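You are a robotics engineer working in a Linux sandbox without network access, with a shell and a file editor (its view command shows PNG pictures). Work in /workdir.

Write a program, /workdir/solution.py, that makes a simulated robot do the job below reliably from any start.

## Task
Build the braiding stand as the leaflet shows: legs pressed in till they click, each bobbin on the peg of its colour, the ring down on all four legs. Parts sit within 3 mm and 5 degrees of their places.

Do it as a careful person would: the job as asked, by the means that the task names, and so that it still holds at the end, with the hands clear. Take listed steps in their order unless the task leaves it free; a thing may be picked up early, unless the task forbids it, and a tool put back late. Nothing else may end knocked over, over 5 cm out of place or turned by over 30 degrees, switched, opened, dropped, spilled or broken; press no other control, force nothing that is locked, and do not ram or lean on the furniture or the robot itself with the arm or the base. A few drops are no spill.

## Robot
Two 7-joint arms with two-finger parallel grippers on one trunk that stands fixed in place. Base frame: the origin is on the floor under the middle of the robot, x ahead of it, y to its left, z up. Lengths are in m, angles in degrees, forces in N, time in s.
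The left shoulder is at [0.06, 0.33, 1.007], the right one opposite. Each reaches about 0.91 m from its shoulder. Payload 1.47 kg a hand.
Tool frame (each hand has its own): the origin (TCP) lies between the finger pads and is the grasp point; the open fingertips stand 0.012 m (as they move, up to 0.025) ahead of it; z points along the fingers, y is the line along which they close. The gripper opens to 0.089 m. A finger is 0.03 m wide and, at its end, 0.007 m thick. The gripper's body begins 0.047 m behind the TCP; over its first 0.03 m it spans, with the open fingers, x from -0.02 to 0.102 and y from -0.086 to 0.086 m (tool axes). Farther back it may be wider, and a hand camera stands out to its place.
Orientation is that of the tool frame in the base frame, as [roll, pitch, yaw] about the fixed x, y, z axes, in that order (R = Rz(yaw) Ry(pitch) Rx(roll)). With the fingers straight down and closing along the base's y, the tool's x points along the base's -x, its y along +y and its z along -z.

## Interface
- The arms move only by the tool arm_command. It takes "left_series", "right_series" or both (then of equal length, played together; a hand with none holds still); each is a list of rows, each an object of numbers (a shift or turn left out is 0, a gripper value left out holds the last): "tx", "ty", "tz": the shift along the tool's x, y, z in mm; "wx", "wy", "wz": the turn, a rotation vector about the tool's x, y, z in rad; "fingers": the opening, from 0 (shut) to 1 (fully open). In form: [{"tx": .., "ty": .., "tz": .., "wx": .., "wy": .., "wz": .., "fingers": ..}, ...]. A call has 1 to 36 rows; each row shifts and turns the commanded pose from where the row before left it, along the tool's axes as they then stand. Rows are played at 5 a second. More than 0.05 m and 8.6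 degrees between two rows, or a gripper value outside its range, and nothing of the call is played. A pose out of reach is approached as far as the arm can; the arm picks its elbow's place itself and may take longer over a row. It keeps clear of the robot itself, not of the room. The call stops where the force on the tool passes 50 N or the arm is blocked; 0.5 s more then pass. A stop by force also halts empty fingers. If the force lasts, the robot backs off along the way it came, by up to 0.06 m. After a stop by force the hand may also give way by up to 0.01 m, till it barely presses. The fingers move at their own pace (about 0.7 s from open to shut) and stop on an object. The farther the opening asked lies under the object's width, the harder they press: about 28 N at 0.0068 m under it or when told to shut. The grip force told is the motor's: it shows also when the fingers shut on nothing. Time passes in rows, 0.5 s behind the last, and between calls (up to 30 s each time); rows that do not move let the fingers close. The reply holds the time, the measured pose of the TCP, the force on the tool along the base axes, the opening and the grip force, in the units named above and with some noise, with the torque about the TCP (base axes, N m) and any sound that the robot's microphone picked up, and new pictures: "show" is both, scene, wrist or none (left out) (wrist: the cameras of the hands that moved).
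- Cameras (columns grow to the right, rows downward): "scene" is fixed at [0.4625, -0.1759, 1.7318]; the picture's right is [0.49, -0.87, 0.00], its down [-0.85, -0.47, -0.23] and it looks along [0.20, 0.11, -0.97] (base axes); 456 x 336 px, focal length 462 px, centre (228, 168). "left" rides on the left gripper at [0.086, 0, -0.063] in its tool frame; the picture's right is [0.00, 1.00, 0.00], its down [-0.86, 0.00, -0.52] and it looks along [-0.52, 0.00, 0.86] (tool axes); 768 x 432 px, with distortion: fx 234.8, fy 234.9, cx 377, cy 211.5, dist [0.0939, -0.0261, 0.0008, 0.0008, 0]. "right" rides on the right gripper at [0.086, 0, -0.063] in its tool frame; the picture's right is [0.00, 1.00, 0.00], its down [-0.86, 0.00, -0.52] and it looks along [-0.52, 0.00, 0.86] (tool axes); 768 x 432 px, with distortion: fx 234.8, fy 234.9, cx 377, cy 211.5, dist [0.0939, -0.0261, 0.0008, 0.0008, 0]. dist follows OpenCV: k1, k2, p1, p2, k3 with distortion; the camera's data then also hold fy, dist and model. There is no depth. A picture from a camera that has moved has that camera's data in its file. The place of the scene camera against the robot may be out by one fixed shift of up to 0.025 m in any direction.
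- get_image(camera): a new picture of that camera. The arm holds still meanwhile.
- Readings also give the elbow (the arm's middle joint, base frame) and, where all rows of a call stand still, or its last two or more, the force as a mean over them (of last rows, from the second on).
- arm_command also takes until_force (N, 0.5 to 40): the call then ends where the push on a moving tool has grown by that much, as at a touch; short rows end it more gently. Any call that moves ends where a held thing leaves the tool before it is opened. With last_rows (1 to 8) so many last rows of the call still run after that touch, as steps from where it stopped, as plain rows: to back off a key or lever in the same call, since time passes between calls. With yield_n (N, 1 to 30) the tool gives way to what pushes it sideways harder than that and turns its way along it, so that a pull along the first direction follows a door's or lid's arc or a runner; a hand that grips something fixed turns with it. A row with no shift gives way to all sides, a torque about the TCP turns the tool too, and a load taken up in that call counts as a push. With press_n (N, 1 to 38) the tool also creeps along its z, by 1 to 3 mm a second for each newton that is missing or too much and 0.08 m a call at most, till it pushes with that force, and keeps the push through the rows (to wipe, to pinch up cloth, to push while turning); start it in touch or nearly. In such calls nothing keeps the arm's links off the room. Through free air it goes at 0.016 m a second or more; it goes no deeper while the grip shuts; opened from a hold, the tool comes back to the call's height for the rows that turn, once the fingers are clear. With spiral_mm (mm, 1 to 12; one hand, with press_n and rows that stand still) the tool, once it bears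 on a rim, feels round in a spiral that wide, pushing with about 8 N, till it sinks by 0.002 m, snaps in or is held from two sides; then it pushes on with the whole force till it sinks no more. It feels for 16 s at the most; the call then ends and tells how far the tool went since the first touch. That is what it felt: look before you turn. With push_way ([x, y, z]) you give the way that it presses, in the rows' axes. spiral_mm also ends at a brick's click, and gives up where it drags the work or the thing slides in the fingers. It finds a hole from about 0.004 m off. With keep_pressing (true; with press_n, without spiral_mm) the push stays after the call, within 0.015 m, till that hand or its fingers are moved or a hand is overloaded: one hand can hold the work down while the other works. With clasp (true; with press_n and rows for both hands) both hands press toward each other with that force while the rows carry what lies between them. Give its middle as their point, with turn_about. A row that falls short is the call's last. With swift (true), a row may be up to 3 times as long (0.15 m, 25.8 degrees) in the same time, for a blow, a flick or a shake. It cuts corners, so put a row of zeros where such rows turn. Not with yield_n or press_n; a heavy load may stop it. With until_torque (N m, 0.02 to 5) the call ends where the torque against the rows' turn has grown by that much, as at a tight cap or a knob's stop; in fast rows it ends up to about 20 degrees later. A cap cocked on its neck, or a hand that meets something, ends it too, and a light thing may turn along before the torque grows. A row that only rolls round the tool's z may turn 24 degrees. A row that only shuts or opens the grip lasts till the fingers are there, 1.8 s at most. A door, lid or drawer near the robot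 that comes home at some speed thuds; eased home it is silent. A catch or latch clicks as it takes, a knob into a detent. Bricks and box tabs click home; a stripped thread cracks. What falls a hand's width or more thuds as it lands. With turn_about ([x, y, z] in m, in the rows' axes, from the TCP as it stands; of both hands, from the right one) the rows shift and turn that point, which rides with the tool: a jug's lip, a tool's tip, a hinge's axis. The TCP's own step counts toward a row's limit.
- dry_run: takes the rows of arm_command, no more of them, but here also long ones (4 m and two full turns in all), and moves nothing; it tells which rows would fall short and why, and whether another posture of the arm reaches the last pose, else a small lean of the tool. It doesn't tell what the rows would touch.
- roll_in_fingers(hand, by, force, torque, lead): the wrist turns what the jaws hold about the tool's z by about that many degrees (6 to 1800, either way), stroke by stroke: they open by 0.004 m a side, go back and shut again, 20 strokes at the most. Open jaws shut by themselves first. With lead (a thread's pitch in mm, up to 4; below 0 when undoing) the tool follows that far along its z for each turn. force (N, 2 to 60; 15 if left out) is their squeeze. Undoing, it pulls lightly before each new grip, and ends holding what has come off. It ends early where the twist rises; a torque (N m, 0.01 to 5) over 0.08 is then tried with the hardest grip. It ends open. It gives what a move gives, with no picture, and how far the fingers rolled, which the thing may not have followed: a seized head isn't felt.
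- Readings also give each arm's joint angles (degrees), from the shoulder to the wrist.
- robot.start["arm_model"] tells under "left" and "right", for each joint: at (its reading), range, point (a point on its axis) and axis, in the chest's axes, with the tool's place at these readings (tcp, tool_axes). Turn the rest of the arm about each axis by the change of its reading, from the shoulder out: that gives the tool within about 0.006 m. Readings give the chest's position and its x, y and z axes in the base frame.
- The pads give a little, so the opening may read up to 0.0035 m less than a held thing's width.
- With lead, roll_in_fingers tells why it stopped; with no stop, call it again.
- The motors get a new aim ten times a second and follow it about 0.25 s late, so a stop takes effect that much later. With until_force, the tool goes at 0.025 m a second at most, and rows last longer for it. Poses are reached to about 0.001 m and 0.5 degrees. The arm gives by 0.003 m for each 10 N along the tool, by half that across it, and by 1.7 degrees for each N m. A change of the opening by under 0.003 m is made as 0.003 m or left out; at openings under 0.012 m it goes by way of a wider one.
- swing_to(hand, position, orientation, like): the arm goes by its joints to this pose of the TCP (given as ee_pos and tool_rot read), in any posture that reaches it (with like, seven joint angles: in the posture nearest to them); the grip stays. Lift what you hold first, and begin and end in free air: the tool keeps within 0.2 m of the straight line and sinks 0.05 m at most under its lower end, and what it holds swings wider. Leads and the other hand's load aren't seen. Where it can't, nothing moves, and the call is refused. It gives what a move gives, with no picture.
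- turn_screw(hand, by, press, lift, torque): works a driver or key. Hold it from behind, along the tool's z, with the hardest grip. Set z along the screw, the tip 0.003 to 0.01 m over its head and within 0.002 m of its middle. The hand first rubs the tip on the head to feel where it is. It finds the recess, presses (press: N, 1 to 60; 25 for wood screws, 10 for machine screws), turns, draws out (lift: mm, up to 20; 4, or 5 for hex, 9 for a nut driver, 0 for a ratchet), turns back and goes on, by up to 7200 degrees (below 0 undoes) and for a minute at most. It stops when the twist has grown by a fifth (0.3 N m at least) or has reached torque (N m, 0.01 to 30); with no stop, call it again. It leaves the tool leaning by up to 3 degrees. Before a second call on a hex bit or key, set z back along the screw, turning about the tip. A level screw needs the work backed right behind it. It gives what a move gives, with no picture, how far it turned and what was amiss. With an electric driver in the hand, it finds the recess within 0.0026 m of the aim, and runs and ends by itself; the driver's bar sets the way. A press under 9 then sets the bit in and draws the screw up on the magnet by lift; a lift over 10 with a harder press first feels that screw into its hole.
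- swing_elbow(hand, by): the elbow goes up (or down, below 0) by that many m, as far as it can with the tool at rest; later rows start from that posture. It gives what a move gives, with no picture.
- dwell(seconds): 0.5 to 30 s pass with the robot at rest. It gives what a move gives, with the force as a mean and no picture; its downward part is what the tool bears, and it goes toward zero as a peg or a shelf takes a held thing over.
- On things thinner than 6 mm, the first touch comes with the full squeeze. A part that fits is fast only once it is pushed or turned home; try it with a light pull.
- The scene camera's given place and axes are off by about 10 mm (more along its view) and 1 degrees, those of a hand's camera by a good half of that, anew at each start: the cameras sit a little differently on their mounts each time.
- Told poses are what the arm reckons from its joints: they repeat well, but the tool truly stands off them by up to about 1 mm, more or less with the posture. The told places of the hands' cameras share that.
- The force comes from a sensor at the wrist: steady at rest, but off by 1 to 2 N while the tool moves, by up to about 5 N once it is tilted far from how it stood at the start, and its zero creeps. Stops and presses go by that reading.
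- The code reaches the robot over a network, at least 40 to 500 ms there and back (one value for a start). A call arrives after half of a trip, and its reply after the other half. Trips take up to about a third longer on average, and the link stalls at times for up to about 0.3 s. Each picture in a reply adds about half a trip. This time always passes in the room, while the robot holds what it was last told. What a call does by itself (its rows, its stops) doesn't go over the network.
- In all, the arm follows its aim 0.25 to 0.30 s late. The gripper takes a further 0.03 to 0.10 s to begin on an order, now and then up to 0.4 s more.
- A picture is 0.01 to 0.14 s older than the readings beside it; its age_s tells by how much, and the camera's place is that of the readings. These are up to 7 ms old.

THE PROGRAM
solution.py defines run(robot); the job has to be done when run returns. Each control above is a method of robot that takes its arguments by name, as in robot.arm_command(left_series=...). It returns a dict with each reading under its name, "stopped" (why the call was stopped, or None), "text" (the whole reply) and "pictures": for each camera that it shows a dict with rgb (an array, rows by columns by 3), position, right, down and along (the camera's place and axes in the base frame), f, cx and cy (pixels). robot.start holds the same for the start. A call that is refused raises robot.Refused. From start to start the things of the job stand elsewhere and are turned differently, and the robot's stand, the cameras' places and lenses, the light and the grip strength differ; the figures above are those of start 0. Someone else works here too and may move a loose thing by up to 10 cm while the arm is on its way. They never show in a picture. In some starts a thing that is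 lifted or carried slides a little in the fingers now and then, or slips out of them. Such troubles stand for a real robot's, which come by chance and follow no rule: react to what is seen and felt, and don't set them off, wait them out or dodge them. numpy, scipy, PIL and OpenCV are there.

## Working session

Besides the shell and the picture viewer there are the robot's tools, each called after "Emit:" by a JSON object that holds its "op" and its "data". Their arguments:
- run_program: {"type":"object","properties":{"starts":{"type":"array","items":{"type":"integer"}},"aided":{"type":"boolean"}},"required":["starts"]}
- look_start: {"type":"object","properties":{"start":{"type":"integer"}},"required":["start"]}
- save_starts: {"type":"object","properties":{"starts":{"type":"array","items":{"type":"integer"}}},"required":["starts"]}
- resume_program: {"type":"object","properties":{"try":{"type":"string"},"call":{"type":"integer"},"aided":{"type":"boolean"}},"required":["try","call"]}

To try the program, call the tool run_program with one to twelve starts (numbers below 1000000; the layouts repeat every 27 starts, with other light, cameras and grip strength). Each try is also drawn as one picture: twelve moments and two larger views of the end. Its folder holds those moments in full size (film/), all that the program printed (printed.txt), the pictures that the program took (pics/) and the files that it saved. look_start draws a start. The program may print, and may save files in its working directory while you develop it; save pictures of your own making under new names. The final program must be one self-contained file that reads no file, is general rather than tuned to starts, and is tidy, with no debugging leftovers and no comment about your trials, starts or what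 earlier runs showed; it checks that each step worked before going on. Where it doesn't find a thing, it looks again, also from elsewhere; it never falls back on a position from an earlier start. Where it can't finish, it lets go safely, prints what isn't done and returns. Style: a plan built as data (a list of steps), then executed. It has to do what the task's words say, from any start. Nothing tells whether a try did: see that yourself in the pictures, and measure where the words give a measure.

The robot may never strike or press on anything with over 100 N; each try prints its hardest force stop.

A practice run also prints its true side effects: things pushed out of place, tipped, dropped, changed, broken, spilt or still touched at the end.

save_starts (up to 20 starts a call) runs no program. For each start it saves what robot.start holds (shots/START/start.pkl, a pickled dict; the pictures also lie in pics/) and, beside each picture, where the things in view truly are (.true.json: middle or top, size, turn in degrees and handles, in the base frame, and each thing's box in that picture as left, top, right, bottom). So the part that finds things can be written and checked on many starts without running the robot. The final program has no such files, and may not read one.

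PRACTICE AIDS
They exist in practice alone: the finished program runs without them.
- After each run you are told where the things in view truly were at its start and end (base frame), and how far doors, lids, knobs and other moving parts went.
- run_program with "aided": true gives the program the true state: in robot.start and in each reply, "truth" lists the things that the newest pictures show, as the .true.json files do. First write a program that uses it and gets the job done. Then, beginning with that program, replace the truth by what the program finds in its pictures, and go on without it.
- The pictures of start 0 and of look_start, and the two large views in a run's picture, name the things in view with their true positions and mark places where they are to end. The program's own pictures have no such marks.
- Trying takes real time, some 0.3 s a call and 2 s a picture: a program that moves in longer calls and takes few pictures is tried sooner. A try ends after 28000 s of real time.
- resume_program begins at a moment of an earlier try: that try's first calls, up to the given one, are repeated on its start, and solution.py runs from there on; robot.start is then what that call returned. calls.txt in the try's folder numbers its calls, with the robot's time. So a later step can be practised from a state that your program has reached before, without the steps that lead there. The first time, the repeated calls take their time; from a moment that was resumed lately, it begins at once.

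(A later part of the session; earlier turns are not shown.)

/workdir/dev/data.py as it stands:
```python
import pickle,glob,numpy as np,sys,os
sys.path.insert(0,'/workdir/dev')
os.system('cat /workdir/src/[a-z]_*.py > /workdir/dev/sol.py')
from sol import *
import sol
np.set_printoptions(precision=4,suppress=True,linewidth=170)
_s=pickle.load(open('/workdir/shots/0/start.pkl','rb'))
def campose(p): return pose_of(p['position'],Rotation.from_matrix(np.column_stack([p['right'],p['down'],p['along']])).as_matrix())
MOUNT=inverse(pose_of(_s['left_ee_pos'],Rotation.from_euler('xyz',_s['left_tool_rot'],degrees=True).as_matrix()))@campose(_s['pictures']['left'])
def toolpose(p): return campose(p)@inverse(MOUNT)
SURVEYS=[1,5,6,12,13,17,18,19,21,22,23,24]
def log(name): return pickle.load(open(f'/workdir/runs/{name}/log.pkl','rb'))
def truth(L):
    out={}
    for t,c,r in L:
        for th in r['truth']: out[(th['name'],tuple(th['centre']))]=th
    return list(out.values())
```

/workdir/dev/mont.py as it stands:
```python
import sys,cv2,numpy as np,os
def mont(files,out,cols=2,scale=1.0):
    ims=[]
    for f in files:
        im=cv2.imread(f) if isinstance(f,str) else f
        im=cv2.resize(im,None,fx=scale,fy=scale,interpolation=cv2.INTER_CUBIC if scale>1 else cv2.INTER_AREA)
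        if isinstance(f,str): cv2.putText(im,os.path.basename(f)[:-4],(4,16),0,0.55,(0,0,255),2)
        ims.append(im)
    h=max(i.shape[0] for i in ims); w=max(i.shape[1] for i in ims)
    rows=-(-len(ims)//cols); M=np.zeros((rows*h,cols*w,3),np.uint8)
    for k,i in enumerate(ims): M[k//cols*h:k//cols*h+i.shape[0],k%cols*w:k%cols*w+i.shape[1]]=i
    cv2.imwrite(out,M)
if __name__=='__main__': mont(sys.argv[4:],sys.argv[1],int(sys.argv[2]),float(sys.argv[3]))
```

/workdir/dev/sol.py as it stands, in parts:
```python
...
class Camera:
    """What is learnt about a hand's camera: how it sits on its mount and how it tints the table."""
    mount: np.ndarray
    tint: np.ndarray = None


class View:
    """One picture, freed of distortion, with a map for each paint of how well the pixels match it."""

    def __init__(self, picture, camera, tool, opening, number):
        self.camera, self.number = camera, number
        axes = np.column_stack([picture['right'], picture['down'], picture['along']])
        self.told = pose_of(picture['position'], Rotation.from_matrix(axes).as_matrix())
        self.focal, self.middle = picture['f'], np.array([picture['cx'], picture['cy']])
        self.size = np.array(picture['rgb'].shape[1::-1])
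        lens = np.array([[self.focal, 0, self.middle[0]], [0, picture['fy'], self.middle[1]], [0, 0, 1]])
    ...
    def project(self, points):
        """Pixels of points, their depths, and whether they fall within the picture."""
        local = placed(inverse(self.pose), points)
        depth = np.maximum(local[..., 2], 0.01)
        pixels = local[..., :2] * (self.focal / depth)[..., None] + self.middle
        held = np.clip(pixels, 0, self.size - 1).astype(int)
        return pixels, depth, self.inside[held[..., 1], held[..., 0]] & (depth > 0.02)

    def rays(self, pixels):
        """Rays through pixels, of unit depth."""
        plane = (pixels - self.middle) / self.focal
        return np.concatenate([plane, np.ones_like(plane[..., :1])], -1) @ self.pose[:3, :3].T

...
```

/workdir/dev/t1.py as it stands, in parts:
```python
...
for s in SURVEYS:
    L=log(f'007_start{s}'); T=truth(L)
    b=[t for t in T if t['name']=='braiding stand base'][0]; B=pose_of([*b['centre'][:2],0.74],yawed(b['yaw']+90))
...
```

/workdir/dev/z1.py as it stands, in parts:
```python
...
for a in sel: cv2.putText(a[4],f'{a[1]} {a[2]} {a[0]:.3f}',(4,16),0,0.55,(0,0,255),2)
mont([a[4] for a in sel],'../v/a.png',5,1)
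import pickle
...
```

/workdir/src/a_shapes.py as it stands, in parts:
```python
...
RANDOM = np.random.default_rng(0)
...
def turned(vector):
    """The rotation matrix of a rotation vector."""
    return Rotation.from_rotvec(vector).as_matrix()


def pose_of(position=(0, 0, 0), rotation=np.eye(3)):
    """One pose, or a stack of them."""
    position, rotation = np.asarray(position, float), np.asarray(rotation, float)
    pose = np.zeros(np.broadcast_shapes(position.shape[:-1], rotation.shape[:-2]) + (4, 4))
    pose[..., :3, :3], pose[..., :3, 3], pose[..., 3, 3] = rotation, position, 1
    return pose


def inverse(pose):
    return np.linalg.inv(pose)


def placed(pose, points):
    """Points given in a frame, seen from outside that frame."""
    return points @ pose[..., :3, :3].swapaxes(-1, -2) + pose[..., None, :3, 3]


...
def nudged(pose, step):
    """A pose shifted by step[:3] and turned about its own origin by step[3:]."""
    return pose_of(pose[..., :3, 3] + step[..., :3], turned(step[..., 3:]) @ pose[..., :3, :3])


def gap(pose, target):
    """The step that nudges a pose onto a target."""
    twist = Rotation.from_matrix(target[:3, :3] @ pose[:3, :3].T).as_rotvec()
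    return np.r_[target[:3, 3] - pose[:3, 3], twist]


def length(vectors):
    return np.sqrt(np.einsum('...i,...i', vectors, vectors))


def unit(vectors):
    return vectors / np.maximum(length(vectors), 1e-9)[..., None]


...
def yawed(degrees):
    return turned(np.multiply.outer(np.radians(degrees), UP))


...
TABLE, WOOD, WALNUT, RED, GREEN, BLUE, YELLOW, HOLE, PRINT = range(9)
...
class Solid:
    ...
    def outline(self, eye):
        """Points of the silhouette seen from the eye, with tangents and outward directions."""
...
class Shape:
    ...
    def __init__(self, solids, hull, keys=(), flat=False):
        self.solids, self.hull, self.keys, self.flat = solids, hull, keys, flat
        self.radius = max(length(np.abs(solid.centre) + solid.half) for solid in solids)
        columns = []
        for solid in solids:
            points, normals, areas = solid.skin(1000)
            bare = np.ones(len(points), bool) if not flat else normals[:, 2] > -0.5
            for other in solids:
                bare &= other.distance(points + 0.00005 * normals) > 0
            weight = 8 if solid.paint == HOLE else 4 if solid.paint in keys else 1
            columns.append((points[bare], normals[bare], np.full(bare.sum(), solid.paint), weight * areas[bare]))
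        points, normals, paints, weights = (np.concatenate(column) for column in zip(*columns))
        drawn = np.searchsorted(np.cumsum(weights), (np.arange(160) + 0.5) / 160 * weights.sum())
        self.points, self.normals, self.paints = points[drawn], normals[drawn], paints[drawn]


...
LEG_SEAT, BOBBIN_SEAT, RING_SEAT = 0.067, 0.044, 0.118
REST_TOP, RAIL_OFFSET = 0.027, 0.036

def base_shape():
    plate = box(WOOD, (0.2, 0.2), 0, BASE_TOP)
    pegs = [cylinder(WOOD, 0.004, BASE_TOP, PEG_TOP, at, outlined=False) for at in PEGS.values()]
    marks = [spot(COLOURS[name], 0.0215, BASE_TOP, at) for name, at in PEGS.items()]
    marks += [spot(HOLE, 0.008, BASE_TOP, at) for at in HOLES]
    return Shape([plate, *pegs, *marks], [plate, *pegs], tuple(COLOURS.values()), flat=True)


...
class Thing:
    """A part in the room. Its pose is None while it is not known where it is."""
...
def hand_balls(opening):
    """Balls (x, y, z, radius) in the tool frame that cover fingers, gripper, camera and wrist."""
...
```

```bash
cd /workdir/src; cat > b_vision.py <<'E'


# ---------------------------------------------------------------------------------- pictures

# The tint of each paint, as (log red/green, log blue/green) less the table's, and its spread.
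TINTS = {TABLE: ((0, 0), 0.05), WOOD: ((0.17, -0.2), 0.06), WALNUT: ((0.33, -0.25), 0.085),
         RED: ((1.1, 0.19), 0.22), GREEN: ((-0.66, -0.43), 0.19), BLUE: ((-0.5, 0.78), 0.22),
         YELLOW: ((0.13, -1.0), 0.17)}
TABLE_HEIGHT = 0.74
WORK_AREA = np.array([[0.42, -0.68], [0.92, 0.58]])


def sample(image, pixels):
    pixels = pixels.astype(np.float32)
    return cv2.remap(image, pixels[..., 0], pixels[..., 1], cv2.INTER_LINEAR, borderMode=cv2.BORDER_REPLICATE)


def in_work_area(points):
    return ((points[..., :2] > WORK_AREA[0]) & (points[..., :2] < WORK_AREA[1])).all(-1)


@dataclass
class Camera:
    """What is learnt about a hand's camera: how it sits on its mount and how it tints the table."""
    mount: np.ndarray
    tint: np.ndarray = None


class View:
    """One picture, freed of distortion, with a map for each paint of how well the pixels match it."""

    def __init__(self, picture, camera, tool, opening, number):
        self.camera, self.number = camera, number
        axes = np.column_stack([picture['right'], picture['down'], picture['along']])
        self.told = pose_of(picture['position'], Rotation.from_matrix(axes).as_matrix())
        self.focal, self.middle = picture['f'], np.array([picture['cx'], picture['cy']])
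        self.size = np.array(picture['rgb'].shape[1::-1])
        lens = np.array([[self.focal, 0, self.middle[0]], [0, picture['fy'], self.middle[1]], [0, 0, 1]])
        pinhole = lens * [[1, 1, 1], [1, self.focal / picture['fy'], 1], [1, 1, 1]]
        x, y = cv2.initUndistortRectifyMap(lens, np.array(picture['dist']), None, pinhole,
                                           self.size.tolist(), cv2.CV_32F)
        self.rgb = cv2.remap(picture['rgb'], x, y, cv2.INTER_CUBIC, borderMode=cv2.BORDER_REPLICATE)
        self.rgb = self.rgb.astype(np.float32)
        self.inside = (np.minimum(x, y) > 3) & (x < self.size[0] - 4) & (y < self.size[1] - 4)
        self.grid = np.stack(np.meshgrid(*(np.arange(0, count, 2) for count in self.size)), -1)
        balls = hand_balls(opening)
        balls = balls[(balls[:, 2] > -0.085) & (np.abs(balls[:, 0]) < 0.03)]
        self.balls = placed(tool, balls[:, :3]), balls[:, 3] + 0.0015
        self.matches = self.match_paints()
        self.carried = None

    @property
    def pose(self):
        return self.told @ self.camera.mount

    @property
    def eye(self):
        return self.pose[:3, 3]

    def project(self, points):
        """Pixels of points, their depths, and whether they fall within the picture."""
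        local = placed(inverse(self.pose), points)
        depth = np.maximum(local[..., 2], 0.01)
        pixels = local[..., :2] * (self.focal / depth)[..., None] + self.middle
        pixels = np.clip(pixels, 0, self.size - 1)
        whole = pixels.astype(int)
        return pixels, depth, self.inside[whole[..., 1], whole[..., 0]] & (depth > 0.02)

    def rays(self, pixels):
        """Rays through pixels, of unit depth."""
        plane = (pixels - self.middle) / self.focal
        return np.concatenate([plane, np.ones_like(plane[..., :1])], -1) @ self.pose[:3, :3].T

    def at_height(self, pixels, height):
        """Where the rays through pixels meet a level plane."""
        rays = self.rays(pixels)
        return self.eye + rays * ((height - self.eye[2]) / np.minimum(rays[..., 2], -1e-3))[..., None]

    def match_paints(self):
        logs = np.log(cv2.GaussianBlur(self.rgb, (0, 0), 1.0) + 4)
        tints, light = logs[..., [0, 2]] - logs[..., [1]], logs.mean(-1)
        work = in_work_area(self.at_height(self.grid, TABLE_HEIGHT))
        if self.camera.tint is None:
            self.camera.tint = table_tint(tints[::2, ::2][work])
        tints -= self.camera.tint
        matches = np.zeros((PRINT + 1, *light.shape), np.float32)
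        for paint, (tint, spread) in TINTS.items():
            matches[paint] = np.exp(-0.5 * ((tints - np.float32(tint)) ** 2).sum(-1) / spread ** 2) * 0.1 / spread
        dark = np.clip((np.percentile(light[::2, ::2][work], 70) - light - 0.45) / 0.6, 0, 1)
        matches[WALNUT] *= 0.1 + 2 * dark
        matches[WOOD] *= 1 - 0.7 * dark
        matches /= matches.sum(0) + 0.02
        closed = cv2.morphologyEx(light, cv2.MORPH_CLOSE, np.ones((41, 41), np.uint8))
        matches[HOLE] = np.clip((closed - light - 0.1) / 0.35, 0, 1) * (1 - matches[RED:HOLE].sum(0))
        matches[PRINT] = 1
        return matches

    def in_sight(self, points, things):
        """Which points are hidden neither by things nor by the fingers."""
        rays = points - self.eye
        reach, ways = length(rays), unit(rays)
        centres, radii = self.balls[0] - self.eye, self.balls[1]
        along = ways @ centres.T
        free = ~((length(centres) ** 2 - along ** 2 < radii ** 2) & (along < reach[:, None] + radii)).any(1)
        for thing in things:
            centre = thing.pose[:3, 3] - self.eye
            near = free & (centre @ centre - (ways @ centre) ** 2 < thing.shape.radius ** 2)
            if near.any():
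                free[near] = thing.entry(self.eye, ways[near])[0] > reach[near] - 0.001
        return free

    def backdrop(self, things):
        """The depth and the paint that things account for, at every second pixel."""
        rays = self.rays(self.grid)
        depth, paint = np.full(rays.shape[:2], np.inf), np.full(rays.shape[:2], TABLE)
        for thing in things:
            pixels, _, inside = self.project(placed(thing.pose, thing.shape.corners))
            low, high = (pixels.min(0) // 2).astype(int), (pixels.max(0) // 2 + 1).astype(int)
            window = np.s_[low[1]:high[1], low[0]:high[0]]
            entry, met = thing.entry(self.eye, rays[window].reshape(-1, 3))
            entry, met = entry.reshape(depth[window].shape), met.reshape(depth[window].shape)
            paint[window] = np.where(entry < depth[window], met, paint[window])
            depth[window] = np.minimum(entry, depth[window])
        local = placed(inverse(self.pose), self.balls[0])
        for (x, y, z), radius in zip(local, self.balls[1]):
            if z > radius:
                centre = (np.array([x, y]) * self.focal / z + self.middle) / 2
                size = 0.5 * self.focal * radius * np.sqrt(x * x + y * y + z * z) / z ** 2
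                cv2.circle(depth, centre.round().astype(int).tolist(), int(size + 0.5), 0, -1)
        return depth, paint


def table_tint(tints):
    """The commonest tint that has the tint of wood beside it."""
    bins = np.arange(-0.8, 0.8, 0.01)
    counts = cv2.GaussianBlur(np.histogram2d(*tints.T, [bins, bins])[0], (0, 0), 2)
    beside = np.roll(counts, [-round(100 * step) for step in TINTS[WOOD][0]], (0, 1))
    peak = np.unravel_index((counts * np.sqrt(beside)).argmax(), counts.shape)
    return np.float32(bins[list(peak)] + 0.005)


# ---------------------------------------------------------------------- finding by the colours

class Evidence:
    """How much better a paint would explain each pixel of a view than the known things do."""

    def __init__(self, view, known):
        self.view = view
        self.depth, paint = view.backdrop(known)
        matches = view.matches[:, ::2, ::2]
        explained = np.take_along_axis(matches, paint[None], 0)[0]
        around = cv2.dilate((1 << paint).astype(np.uint16), np.ones((3, 3), np.uint8))
        self.gains = np.array([matches[k] * (around >> k & 1 == 0) - explained * (paint != k) for k in range(PRINT)])
        self.gains[HOLE] = np.where(paint < WALNUT, 2 * matches[HOLE] - 0.7, -0.3)

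    def weigh(self, shape, poses):
        """For each pose: what its visible surface gains, and how much of the surface is visible."""
        points = placed(poses, shape.points)
        pixels, depth, inside = self.view.project(points)
        facing = -np.einsum('...i,...i', shape.normals @ poses[..., :3, :3].swapaxes(-1, -2), unit(points - self.view.eye))
        cells = np.minimum(pixels / 2 + 0.5, self.view.size // 2 - 1).astype(int)
        cells = cells[..., 1], cells[..., 0]
        weights = np.maximum(facing, 0) * (inside & (self.depth[cells] > depth - 0.012))
        return (weights * self.gains[(shape.paints, *cells)]).mean(-1), weights.mean(-1)

    def clues(self, paint):
        """Pixels of a paint that nothing known accounts for."""
        strong = ((self.gains[paint] > 0.5) & (self.depth > 0)).astype(np.uint8)
        pixels = self.view.grid[cv2.erode(strong, np.ones((2, 2), np.uint8)) > 0]
        return pixels[in_work_area(self.view.at_height(pixels, TABLE_HEIGHT + 0.03))]


def lowest_point(shape, poses):
    """How far a round part reaches below its middle."""
    radius, _, half = shape.hull[0].half
    upright = np.minimum(np.abs(poses[..., 2, 2]), 1)
    return half * upright + radius * np.sqrt(1 - upright ** 2)


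def guesses(shape, evidence, table, count):
    """Resting poses that put some point of a shape on an unexplained pixel of that point's paint."""
    batches = []
    for source, paint in itertools.product(evidence, shape.keys):
        clues = source.clues(paint)
        if not len(clues):
            continue
        tilts = RANDOM.choice([0, 0, np.pi / 2, 0.4, 0.8, 1.2], count) * (not shape.flat)
        if shape.hull[0].bore:
            tilts *= 0.3
        poses = pose_of((0, 0, table), yawed(RANDOM.uniform(0, 360, count)) @ turned(np.outer(tilts, [0, 1, 0]))
                        @ yawed(RANDOM.uniform(0, 360, count)))
        if not shape.flat:
            poses[:, 2, 3] += lowest_point(shape, poses) + RANDOM.choice([0, 0, 0.011, 0.024], count)
        points = placed(poses, RANDOM.choice(shape.points[shape.paints == paint], (count, 1)))[:, 0]
        poses[:, :3, 3] += source.view.at_height(RANDOM.choice(clues, count), points[:, 2]) - points
        batches.append(poses)
    return RANDOM.permutation(np.concatenate(batches))[:count] if batches else np.empty((0, 4, 4))


def search(shape, evidence, table, poses):
    """The pose that the colours speak for most, from a start of many, and its gain per visible surface."""
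    def merits(trials):
        merit = sum(source.weigh(shape, trials)[0] for source in evidence) - ~in_work_area(trials[:, :3, 3])
        if not shape.flat:
            height = trials[:, 2, 3] - lowest_point(shape, trials) - table
            merit -= 10 * (np.maximum(-0.002 - height, 0) + np.maximum(height - 0.11, 0))
        return merit

    if not len(poses):
        return None, 0
    spread = np.array([1, 1, 0, 0, 0, 1] if shape.flat else [1, 1, 0.7, 0.7, 0.7, 1])
    spread = spread * np.repeat([0.007, 0.008 / shape.radius], 3)
    for kept, shrink in ((60, 1), (40, 0.8), (24, 0.6), (12, 0.4), (8, 0.3), (6, 0.2), (4, 0.15)):
        best = poses[np.argsort(-merits(poses))[:kept]]
        parents = RANDOM.choice(best, 600)
        poses = np.concatenate([best, nudged(parents, RANDOM.normal(size=(600, 6)) * spread * shrink)])
    pose = poses[merits(poses).argmax()]
    return pose, agreement(shape, evidence, pose)[0]


def agreement(shape, evidence, pose):
    """The gain per visible surface (from -1 to 1), and the share of the surface that is visible."""
    gain, visible = np.sum([source.weigh(shape, pose) for source in evidence], 0)
    return gain / (visible + 0.02), visible


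# ----------------------------------------------------------------------- fitting to the edges

def match_edges(thing, view, others, window):
    """Pairs the visible outline of a thing with edges in a view, at most `window` pixels off.

    Returns the outline's points, the normals in the picture, the edge pixels and their weights.
    """
    eye = placed(inverse(thing.pose), view.eye[None])[0]
    pieces = [(*solid.outline(eye), solid.paint) for solid in thing.shape.solids if solid.outlined]
    paints = np.concatenate([np.full(len(piece[0]), piece[3]) for piece in pieces])
    points, tangents, outwards = (np.vstack([piece[k] for piece in pieces]) @ thing.pose[:3, :3].T for k in range(3))
    points = points + thing.pose[:3, 3]
    pixels, _, keep = view.project(points)
    keep &= view.in_sight(points + 0.0004 * outwards, [thing, *others])
    if not keep.any():
        return None
    points, pixels, paints = points[keep], pixels[keep], paints[keep]
    normals = unit(view.project(points + 0.0001 * tangents[keep])[0] - pixels)[:, ::-1] * [1, -1]
    normals *= np.sign(((view.project(points + 0.0001 * outwards[keep])[0] - pixels) * normals).sum(1))[:, None]
    steps = np.arange(-window - 3, window + 3.1, 0.5)
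    lines = pixels[:, None] + steps[:, None] * normals[:, None]
    colours = sample(view.rgb, lines)
    slope = length(gaussian_filter1d(colours, 1.6, axis=1, order=1))
    match = np.zeros(slope.shape, np.float32)
    for paint in np.unique(paints):
        match[paints == paint] = sample(view.matches[paint], lines[paints == paint])
    match = gaussian_filter1d(match, 1.5, axis=1)
    inner, outer, before, peak, after = match[:, 2:-10], match[:, 10:-2], slope[:, 5:-7], slope[:, 6:-6], slope[:, 7:-5]
    contrast = peak / (colours[:, 6:-6].mean(-1) + 15)
    rating = contrast / (contrast + 0.04) * (inner + 0.1) * (1.25 - outer) * ((peak >= before) & (peak > after))
    best = (rating * np.exp(-0.7 * (steps[6:-6] / window) ** 2)).argmax(1)
    before, peak, after, rating = (values[np.arange(len(best)), best] for values in (before, peak, after, rating))
    offsets = steps[6:-6][best] + 0.25 * np.clip((before - after) / (before - 2 * peak + after - 1e-6), -1, 1)
    return points, normals, pixels + offsets[:, None] * normals, np.minimum(rating / 0.4, 1)


def refine(thing, views, others, spread, windows, expected=None, cameras=()):
    """Fits a thing's pose, and the mounts of the given cameras, to the edges in the views.

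    `spread` is how far the pose may be from `expected` in each of its six directions. Returns
    for each view the share of the visible outline that lies on an edge, and the outline's size.
    """
    expected = thing.pose.copy() if expected is None else expected
    firmness = 1 / np.concatenate([spread] + [[0.015] * 3 + [0.02] * 3] * len(cameras)) ** 2
    for window in windows:
        pairs = [(view, match_edges(thing, view, others, window)) for view in views]
        start = inverse(thing.pose)
        for _ in range(3):
            normal = np.diag(firmness)
            pull = firmness * np.concatenate([gap(thing.pose, expected)] + [gap(camera.mount, np.eye(4)) for camera in cameras])
            support = []
            for view, pair in pairs:
                if pair is None:
                    support.append((0, 0))
                    continue
                points, normals, edges, weights = pair
                points = placed(thing.pose @ start, points)
                pixels, depth, _ = view.project(points)
                misses = ((edges - pixels) * normals).sum(1)
                slopes = np.c_[normals * view.focal, -(normals * (pixels - view.middle)).sum(1)] / depth[:, None]
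                slopes = slopes @ view.pose[:3, :3].T
                rows = [slopes, np.cross(points - thing.pose[:3, 3], slopes)]
                for camera in cameras:
                    own = -view.told[:3, :3] * (camera is view.camera)
                    rows += [slopes @ own, np.cross(points - view.eye, slopes) @ own]
                rows = np.hstack(rows)
                support.append((np.mean((np.abs(misses) < 1.2) & (weights > 0.25)), len(misses)))
                weights = weights / (1 + (misses / max(0.5, 0.3 * window)) ** 2) / 1.5 ** 2
                normal += rows.T @ (rows * weights[:, None])
                pull += rows.T @ (misses * weights)
            step = np.linalg.solve(normal, pull).reshape(-1, 6)
            thing.pose = nudged(thing.pose, step[0])
            for camera, change in zip(cameras, step[1:]):
                camera.mount = nudged(camera.mount, change)
    return np.array(support)
E
python3 - <<'E'
import re
s=open('/workdir/src/a_shapes.py').read()
s=s.replace("""        columns = []
        for solid in solids:
            points, normals, areas""","""        signs = np.array(list(itertools.product((-1, 1), repeat=3)))
        self.corners = np.vstack([solid.centre + signs * solid.half for solid in solids])
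        columns = []
        for solid in solids:
            points, normals, areas""")
open('/workdir/src/a_shapes.py','w').write(s)
E
cd ../dev; cat >> data.py <<'E'
PAL=np.array([(200,200,200),(120,180,230),(30,60,110),(0,0,255),(0,200,0),(255,60,0),(0,230,255),(255,0,255),(255,255,255)],float)
def classimg(v):
    return np.clip(np.einsum('kij,kc->ijc',v.matches[:7],PAL[:7]),0,255).astype(np.uint8)
def draw(v,things,sc=1,gain=1.3):
    im=cv2.resize(np.clip(v.rgb[:,:,::-1]*gain,0,255).astype(np.uint8),None,fx=sc,fy=sc,interpolation=cv2.INTER_CUBIC)
    things=[t for t in things if t.pose is not None]
    for t in things:
        m=match_edges(t,v,[o for o in things if o is not t],2)
        if m is None: continue
        uv=v.project(m[0])[0]
        for q,e,w in zip(uv,m[2],m[3]):
            good=np.linalg.norm(q-e)<1.2 and w>0.25
            cv2.circle(im,tuple(((q+0.5)*sc-0.5).round().astype(int).tolist()),0 if sc<2 else 1,(0,255,0) if good else (0,0,255),-1)
    return im
def views_of(L,cams=None,opening=0.0887):
    cams=cams or {'left':Camera(np.eye(4)),'right':Camera(np.eye(4))}
    return [View(r['pictures'][c],cams[c],toolpose(r['pictures'][c]),opening,i) for i,(t,c,r) in enumerate(L) if c!='scene'],cams
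E
cat > t2.py <<'E'
from data import *
from mont import mont
import time
ims=[]
for s,k in [(21,1),(22,3),(21,6),(6,2)]:
    L=log(f'007_start{s}'); t=time.time(); V,cams=views_of(L); print(time.time()-t,[c.tint for c in cams.values()])
    v=V[k]; d,p=v.backdrop([]); a=draw(v,[]); a[::2,::2][d==0]=(0,255,255)
    ims+=[a,classimg(v),np.repeat((v.matches[HOLE]*255).astype(np.uint8)[...,None],3,2)]
mont(ims,'../v/a.png',3,0.85)
E
python3 t2.py
```

```text
0.43310999870300293 [array([ 0.075, -0.205], dtype=float32), array([ 0.105, -0.205], dtype=float32)]
0.42934083938598633 [array([ 0.085, -0.195], dtype=float32), array([-0.035, -0.135], dtype=float32)]
0.28473830223083496 [array([ 0.075, -0.205], dtype=float32), array([ 0.105, -0.205], dtype=float32)]
0.2768120765686035 [array([ 0.055, -0.145], dtype=float32), array([ 0.045, -0.135], dtype=float32)]
```

View /workdir/v/a.png

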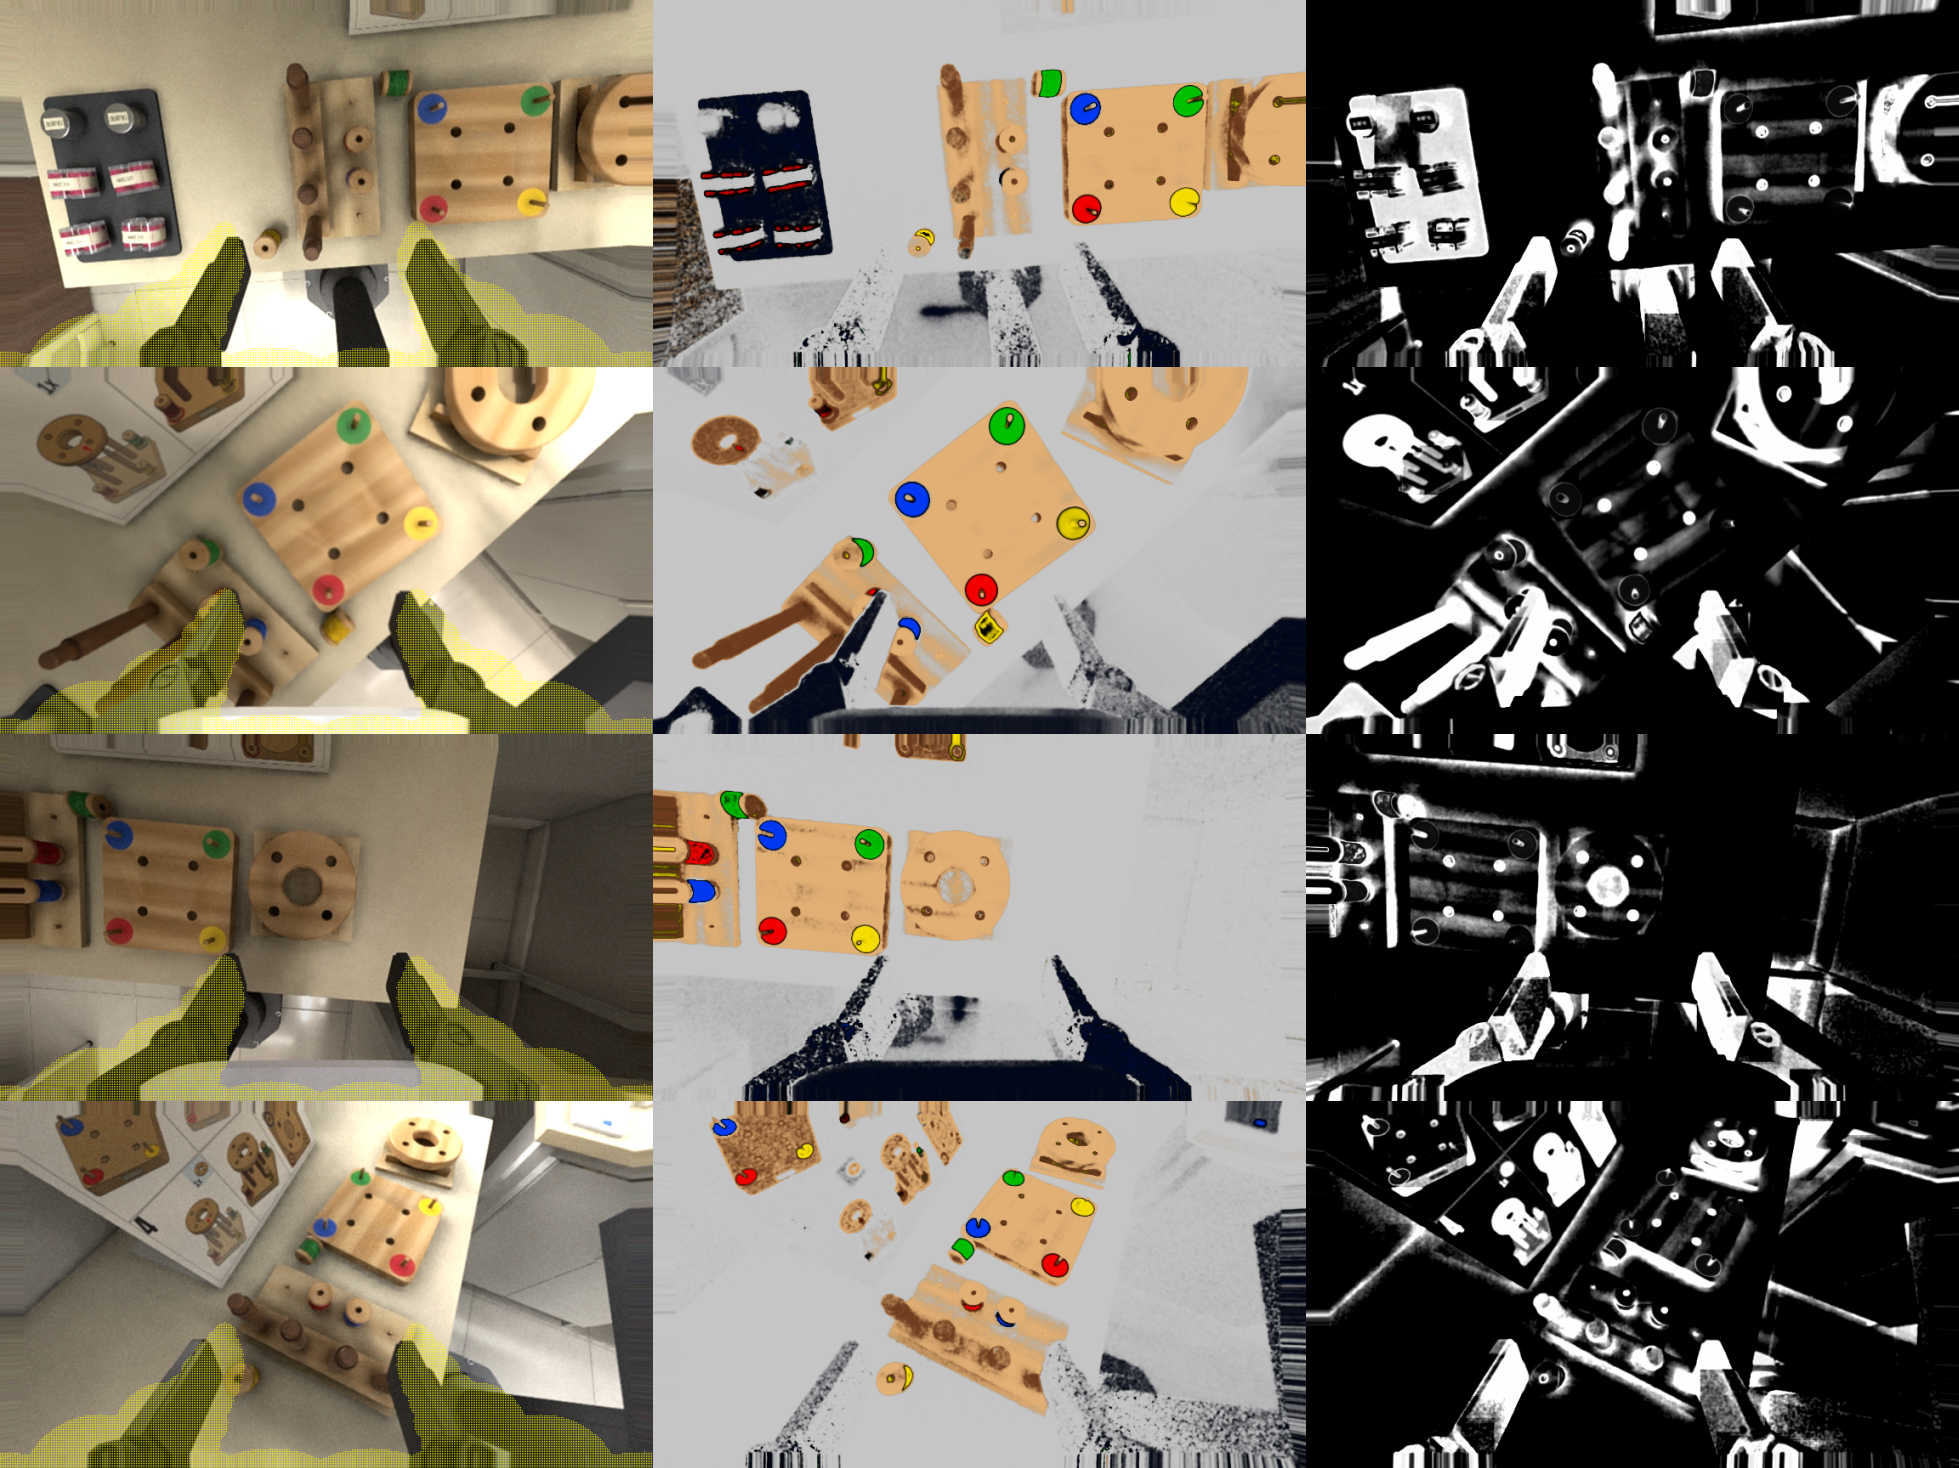

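```bash
cd /workdir/src; python3 - <<'E'
s=open('b_vision.py').read()
s=s.replace("""            matches[paint] = np.exp(-0.5 * ((tints - np.float32(tint)) ** 2).sum(-1) / spread ** 2) * 0.1 / spread
""","""            offsets, way = tints - np.float32(tint), unit(np.float32(tint))
            squares = (offsets ** 2).sum(-1) - (paint >= RED) * 0.8 * np.maximum(offsets @ way, 0) ** 2
            matches[paint] = np.exp(-0.5 * squares / spread ** 2) * 0.1 / spread
""")
s=s.replace("""        self.matches = self.match_paints()
        self.carried = None
""","""        self.light, self.matches = self.match_paints()
""")
s=s.replace("""        matches[PRINT] = 1
        return matches
""","""        matches[PRINT] = 1
        return light, matches
""")
a=s.index("def search(shape"); b=s.index("def agreement")
s=s[:a]+'''def climb(merits, poses, spread):
    """The best pose found by scattering ever closer around the best so far."""
    for kept, shrink in ((60, 1), (40, 0.8), (24, 0.6), (12, 0.4), (8, 0.3), (6, 0.2), (4, 0.15)):
        best = poses[np.argsort(-merits(poses))[:kept]]
        steps = RANDOM.normal(size=(500, 6)) * spread * shrink
        poses = np.concatenate([best, nudged(RANDOM.choice(best, len(steps)), steps)])
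    return poses[merits(poses).argmax()]


def search(shape, evidence, table, poses):
    """The pose that the colours speak for most, starting from many."""
    def merits(trials):
        merit = sum(source.weigh(shape, trials)[0] for source in evidence) - ~in_work_area(trials[:, :3, 3])
        if not shape.flat:
            height = trials[:, 2, 3] - lowest_point(shape, trials) - table
            merit -= 10 * (np.maximum(-0.002 - height, 0) + np.maximum(height - 0.11, 0))
        return merit

    freedom = np.array([1, 1, 0, 0, 0, 1] if shape.flat else [1, 1, 0.7, 0.7, 0.7, 1])
    return climb(merits, poses, freedom * np.repeat([0.007, 0.008 / shape.radius], 3))


def search_leaflet(views, behind):
    """The sloping sheet, somewhere behind a point, on which the print of all views coincides."""
    points = np.array([(x, y, 0) for x in np.arange(0.01, 0.15, 0.014) for y in np.arange(-0.2, 0.201, 0.0125)])
    prints = [np.clip(cv2.GaussianBlur(view.light, (0, 0), 1.5) - cv2.GaussianBlur(view.light, (0, 0), 10), -0.3, 0.3)
              for view in views]

    def merits(trials):
        projections = [view.project(placed(trials, points)) for view in views]
        values = np.array([sample(image, pixels) * inside for image, (pixels, _, inside) in zip(prints, projections)])
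        return (values.sum(0) ** 2 - (values ** 2).sum(0)).sum(-1)

    x, y, yaw = np.reshape(np.meshgrid(np.arange(0.1, 0.36, 0.005), [-0.08, 0, 0.08], np.arange(-12, 13, 3)), (3, -1))
    poses = pose_of(behind + np.c_[x, y, 0 * x], yawed(yaw) @ turned([0, -np.radians(LEAFLET_SLOPE), 0]))
    return climb(merits, poses, np.array([0.003, 0.03, 0, 0, 0, 0.02]))


'''+s[b:]
open('b_vision.py','w').write(s)
s=open('a_shapes.py').read()
s=s.replace("REST_TOP, RAIL_OFFSET = 0.027, 0.036","REST_TOP, RAIL_OFFSET, LEAFLET_SLOPE = 0.027, 0.036, 54")
open('a_shapes.py','w').write(s)
E
cd ../dev; cat > t3.py <<'E'
from data import *
from mont import mont
import time
ims=[]
SH=dict(base=base_shape())
res={}
for s in SURVEYS:
    L=log(f'007_start{s}'); T=truth(L); V,cams=views_of(L); t=time.time()
    b=[t for t in T if t['name']=='braiding stand base'][0]; B=pose_of([*b['centre'][:2],0.74],yawed(b['yaw']+90))
    base=Thing('base','base',SH['base'])
    ev=[Evidence(v,[]) for v in (V[0],V[5])]
    base.pose=search(base.shape,ev,0.74,guesses(base.shape,ev,0.74,3000))
    g0=gap(B,base.pose); ag=agreement(base.shape,ev,base.pose)
    ex=base.pose.copy()
    sup=refine(base,V,[],[0.03,0.03,0.01,0.002,0.002,0.1],[14,10,6,4,3,2,2],ex,list(cams.values()))
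    g=gap(B,base.pose)
    print(s,'coarse',(g0[:2]*1000).round(1),np.round(ag,2),'fine',(g[:3]*1000).round(1),np.degrees(g[3:]).round(2),'sup',sup[:,0].round(2),'t',round(time.time()-t,1))
    for c in cams.values(): m=gap(np.eye(4),c.mount); print('     ',(m[:3]*1000).round(1),np.degrees(m[3:]).round(2),end='')
    t=time.time(); lf=search_leaflet(V,base.pose[:3,3]); print('  leaflet',lf[:2,3].round(3),np.degrees(np.arctan2(lf[1,0],lf[0,0])).round(1),round(time.time()-t,1))
    res[s]=(cams,base.pose,lf)
    if s in (21,22): ims+=[draw(V[k],[base]) for k in (2,3,8)]
pickle.dump(res,open('cal.pkl','wb'))
mont(ims,'../v/a.png',3,0.85)
E
python3 t3.py
```

```text
1 coarse [-0.9 -5.9] [0.66 1.09] fine [-0.  -0.7  0.1] [-0.1   0.08 -0.13] sup [0.9  0.94 0.84 1.   0.76 0.96 1.   0.95 1.   0.96] t 0.5
      [-2.4  5.2  5. ] [-0.68 -0.24  0.06]      [-3.1 -0.8 -4.1] [-0.21 -0.    0.48]  leaflet [ 0.848 -0.094] 5.0 0.9
5 coarse [-0.  -2.5] [0.75 1.08] fine [ 1.  -0.7  0.5] [-0.08  0.03  0.31] sup [0.98 1.   0.95 0.99 0.97 0.98 1.   0.97 1.   0.97] t 0.4
      [ 2.9 -2.5 -9. ] [ 0.43 -0.55  0.31]      [-5.  -4.2 -0.9] [-0.25  0.02  0.  ]  leaflet [ 0.815 -0.077] -0.7 0.8
6 coarse [ 3.7 -2.3] [0.71 1.01] fine [ 0.6 -0.9  0.2] [-0.03 -0.01 -0.32] sup [0.87 0.99 0.95 1.   0.96 0.93 0.98 0.97 0.99 0.95] t 0.4
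      [ 6.9 -5.2  5.2] [-0.22  0.92 -0.76]      [-1.   6.  -3.5] [-0.11 -0.18  0.05]  leaflet [ 0.845 -0.129] 3.2 0.8
12 coarse [7.4 9.8] [0.65 1.08] fine [ 0.  0. -0.] [0.03 0.05 0.43] sup [0.91 0.99 0.98 1.   0.94 0.98 0.99 0.98 1.   0.94] t 0.4
      [-0.1 -2.8  8. ] [-0.17 -0.22  0.09]      [ 4.3 -0.9  6.3] [-0.86 -0.18 -0.03]  leaflet [ 0.845 -0.116] 6.9 0.8
13 coarse [-1.4  0.8] [0.62 1.08] fine [-0.7  0.3  1. ] [ 0.01 -0.01  0.2 ] sup [0.94 1.   0.98 1.   0.96 0.99 0.99 0.95 1.   0.95] t 0.4
      [  2.4   1.8 -13. ] [ 0.19 -0.16  0.39]      [-2.8 -2.3 -0.1] [-0.2  -0.28  0.23]  leaflet [ 0.838 -0.011] -8.5 0.8
17 coarse [ 0.5 -0.9] [0.83 0.96] fine [ 0.6 -0.2 -0.1] [-0.04  0.05 -0.35] sup [0.83 1.   0.97 1.   0.95 0.98 1.   0.99 1.   0.96] t 0.5
      [ 1.  -3.5  7.8] [-0.32  0.63 -0.42]      [-8.1 -1.7  7.1] [-0.09  0.42 -0.11]  leaflet [ 0.856 -0.236] 1.5 0.8
18 coarse [-0.4  0.9] [0.75 1.03] fine [ 1.2  0.4 -0. ] [0.   0.02 0.06] sup [0.91 1.   0.99 1.   0.92 0.98 0.99 0.98 1.   0.98] t 0.5
      [ 2.6 -2.2  6.7] [-0.57  0.18  0.34]      [ 2.  -4.5 -5.7] [-0.13  0.38 -0.42]  leaflet [ 0.822 -0.123] 0.0 0.8
19 coarse [3.2 8.8] [0.76 0.98] fine [-0.1  0.2  0.3] [-0.07  0.01 -0.15] sup [0.95 0.97 0.97 1.   0.97 0.98 0.97 0.97 0.99 0.98] t 0.5
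      [ 2.1  0.5 -2.1] [-0.17 -0.08 -0.03]      [5.7 2.3 9.4] [0.37 0.19 0.12]  leaflet [ 0.887 -0.064] -6.8 0.8
21 coarse [-11.   -2.4] [0.73 1.03] fine [0.  0.4 0.2] [ 0.01  0.02 -0.47] sup [0.91 0.99 0.97 0.99 0.95 0.97 0.99 0.95 1.   0.98] t 0.5
      [-5.6 -5.6 -1.6] [ 0.06  0.17 -0.77]      [  3.7   1.2 -15.3] [0.28 0.01 0.16]  leaflet [ 0.835 -0.177] 0.0 0.8
22 coarse [-9.   4.3] [0.58 1.09] fine [ 0.7  0.6 -0.1] [-0.04  0.07  0.34] sup [0.86 0.95 0.95 0.99 0.93 0.96 0.98 0.97 0.99 0.93] t 0.5
      [  0.2  -1.2 -11.5] [ 0.3   0.38 -0.33]      [ 3.8 -1.9 -8.8] [ 0.43  0.24 -0.12]  leaflet [ 0.827 -0.094] -5.8 0.8
23 coarse [ 6.9 10.2] [0.68 1.08] fine [ 1.2  0.6 -0.3] [0.01 0.   0.05] sup [0.96 1.   0.99 1.   0.94 0.99 0.98 0.99 0.99 0.98] t 0.5
      [-3.9 -0.4 -3.8] [ 0.   -0.46  0.04]      [1.8 5.6 5.6] [-0.18  0.46  0.36]  leaflet [ 0.825 -0.079] -5.9 0.8
24 coarse [3.4 1.3] [0.72 0.93] fine [-0.3 -0.2 -0.1] [-0.02  0.04 -0.22] sup [0.84 0.99 0.98 1.   0.97 0.93 0.99 0.97 1.   0.94] t 0.5
      [-2.7 -3.7 10.6] [ 0.43 -0.61  0.07]      [-0.1  5.2  2.2] [ 0.29  0.15 -0.03]  leaflet [ 0.821 -0.227] 7.4 0.8
```

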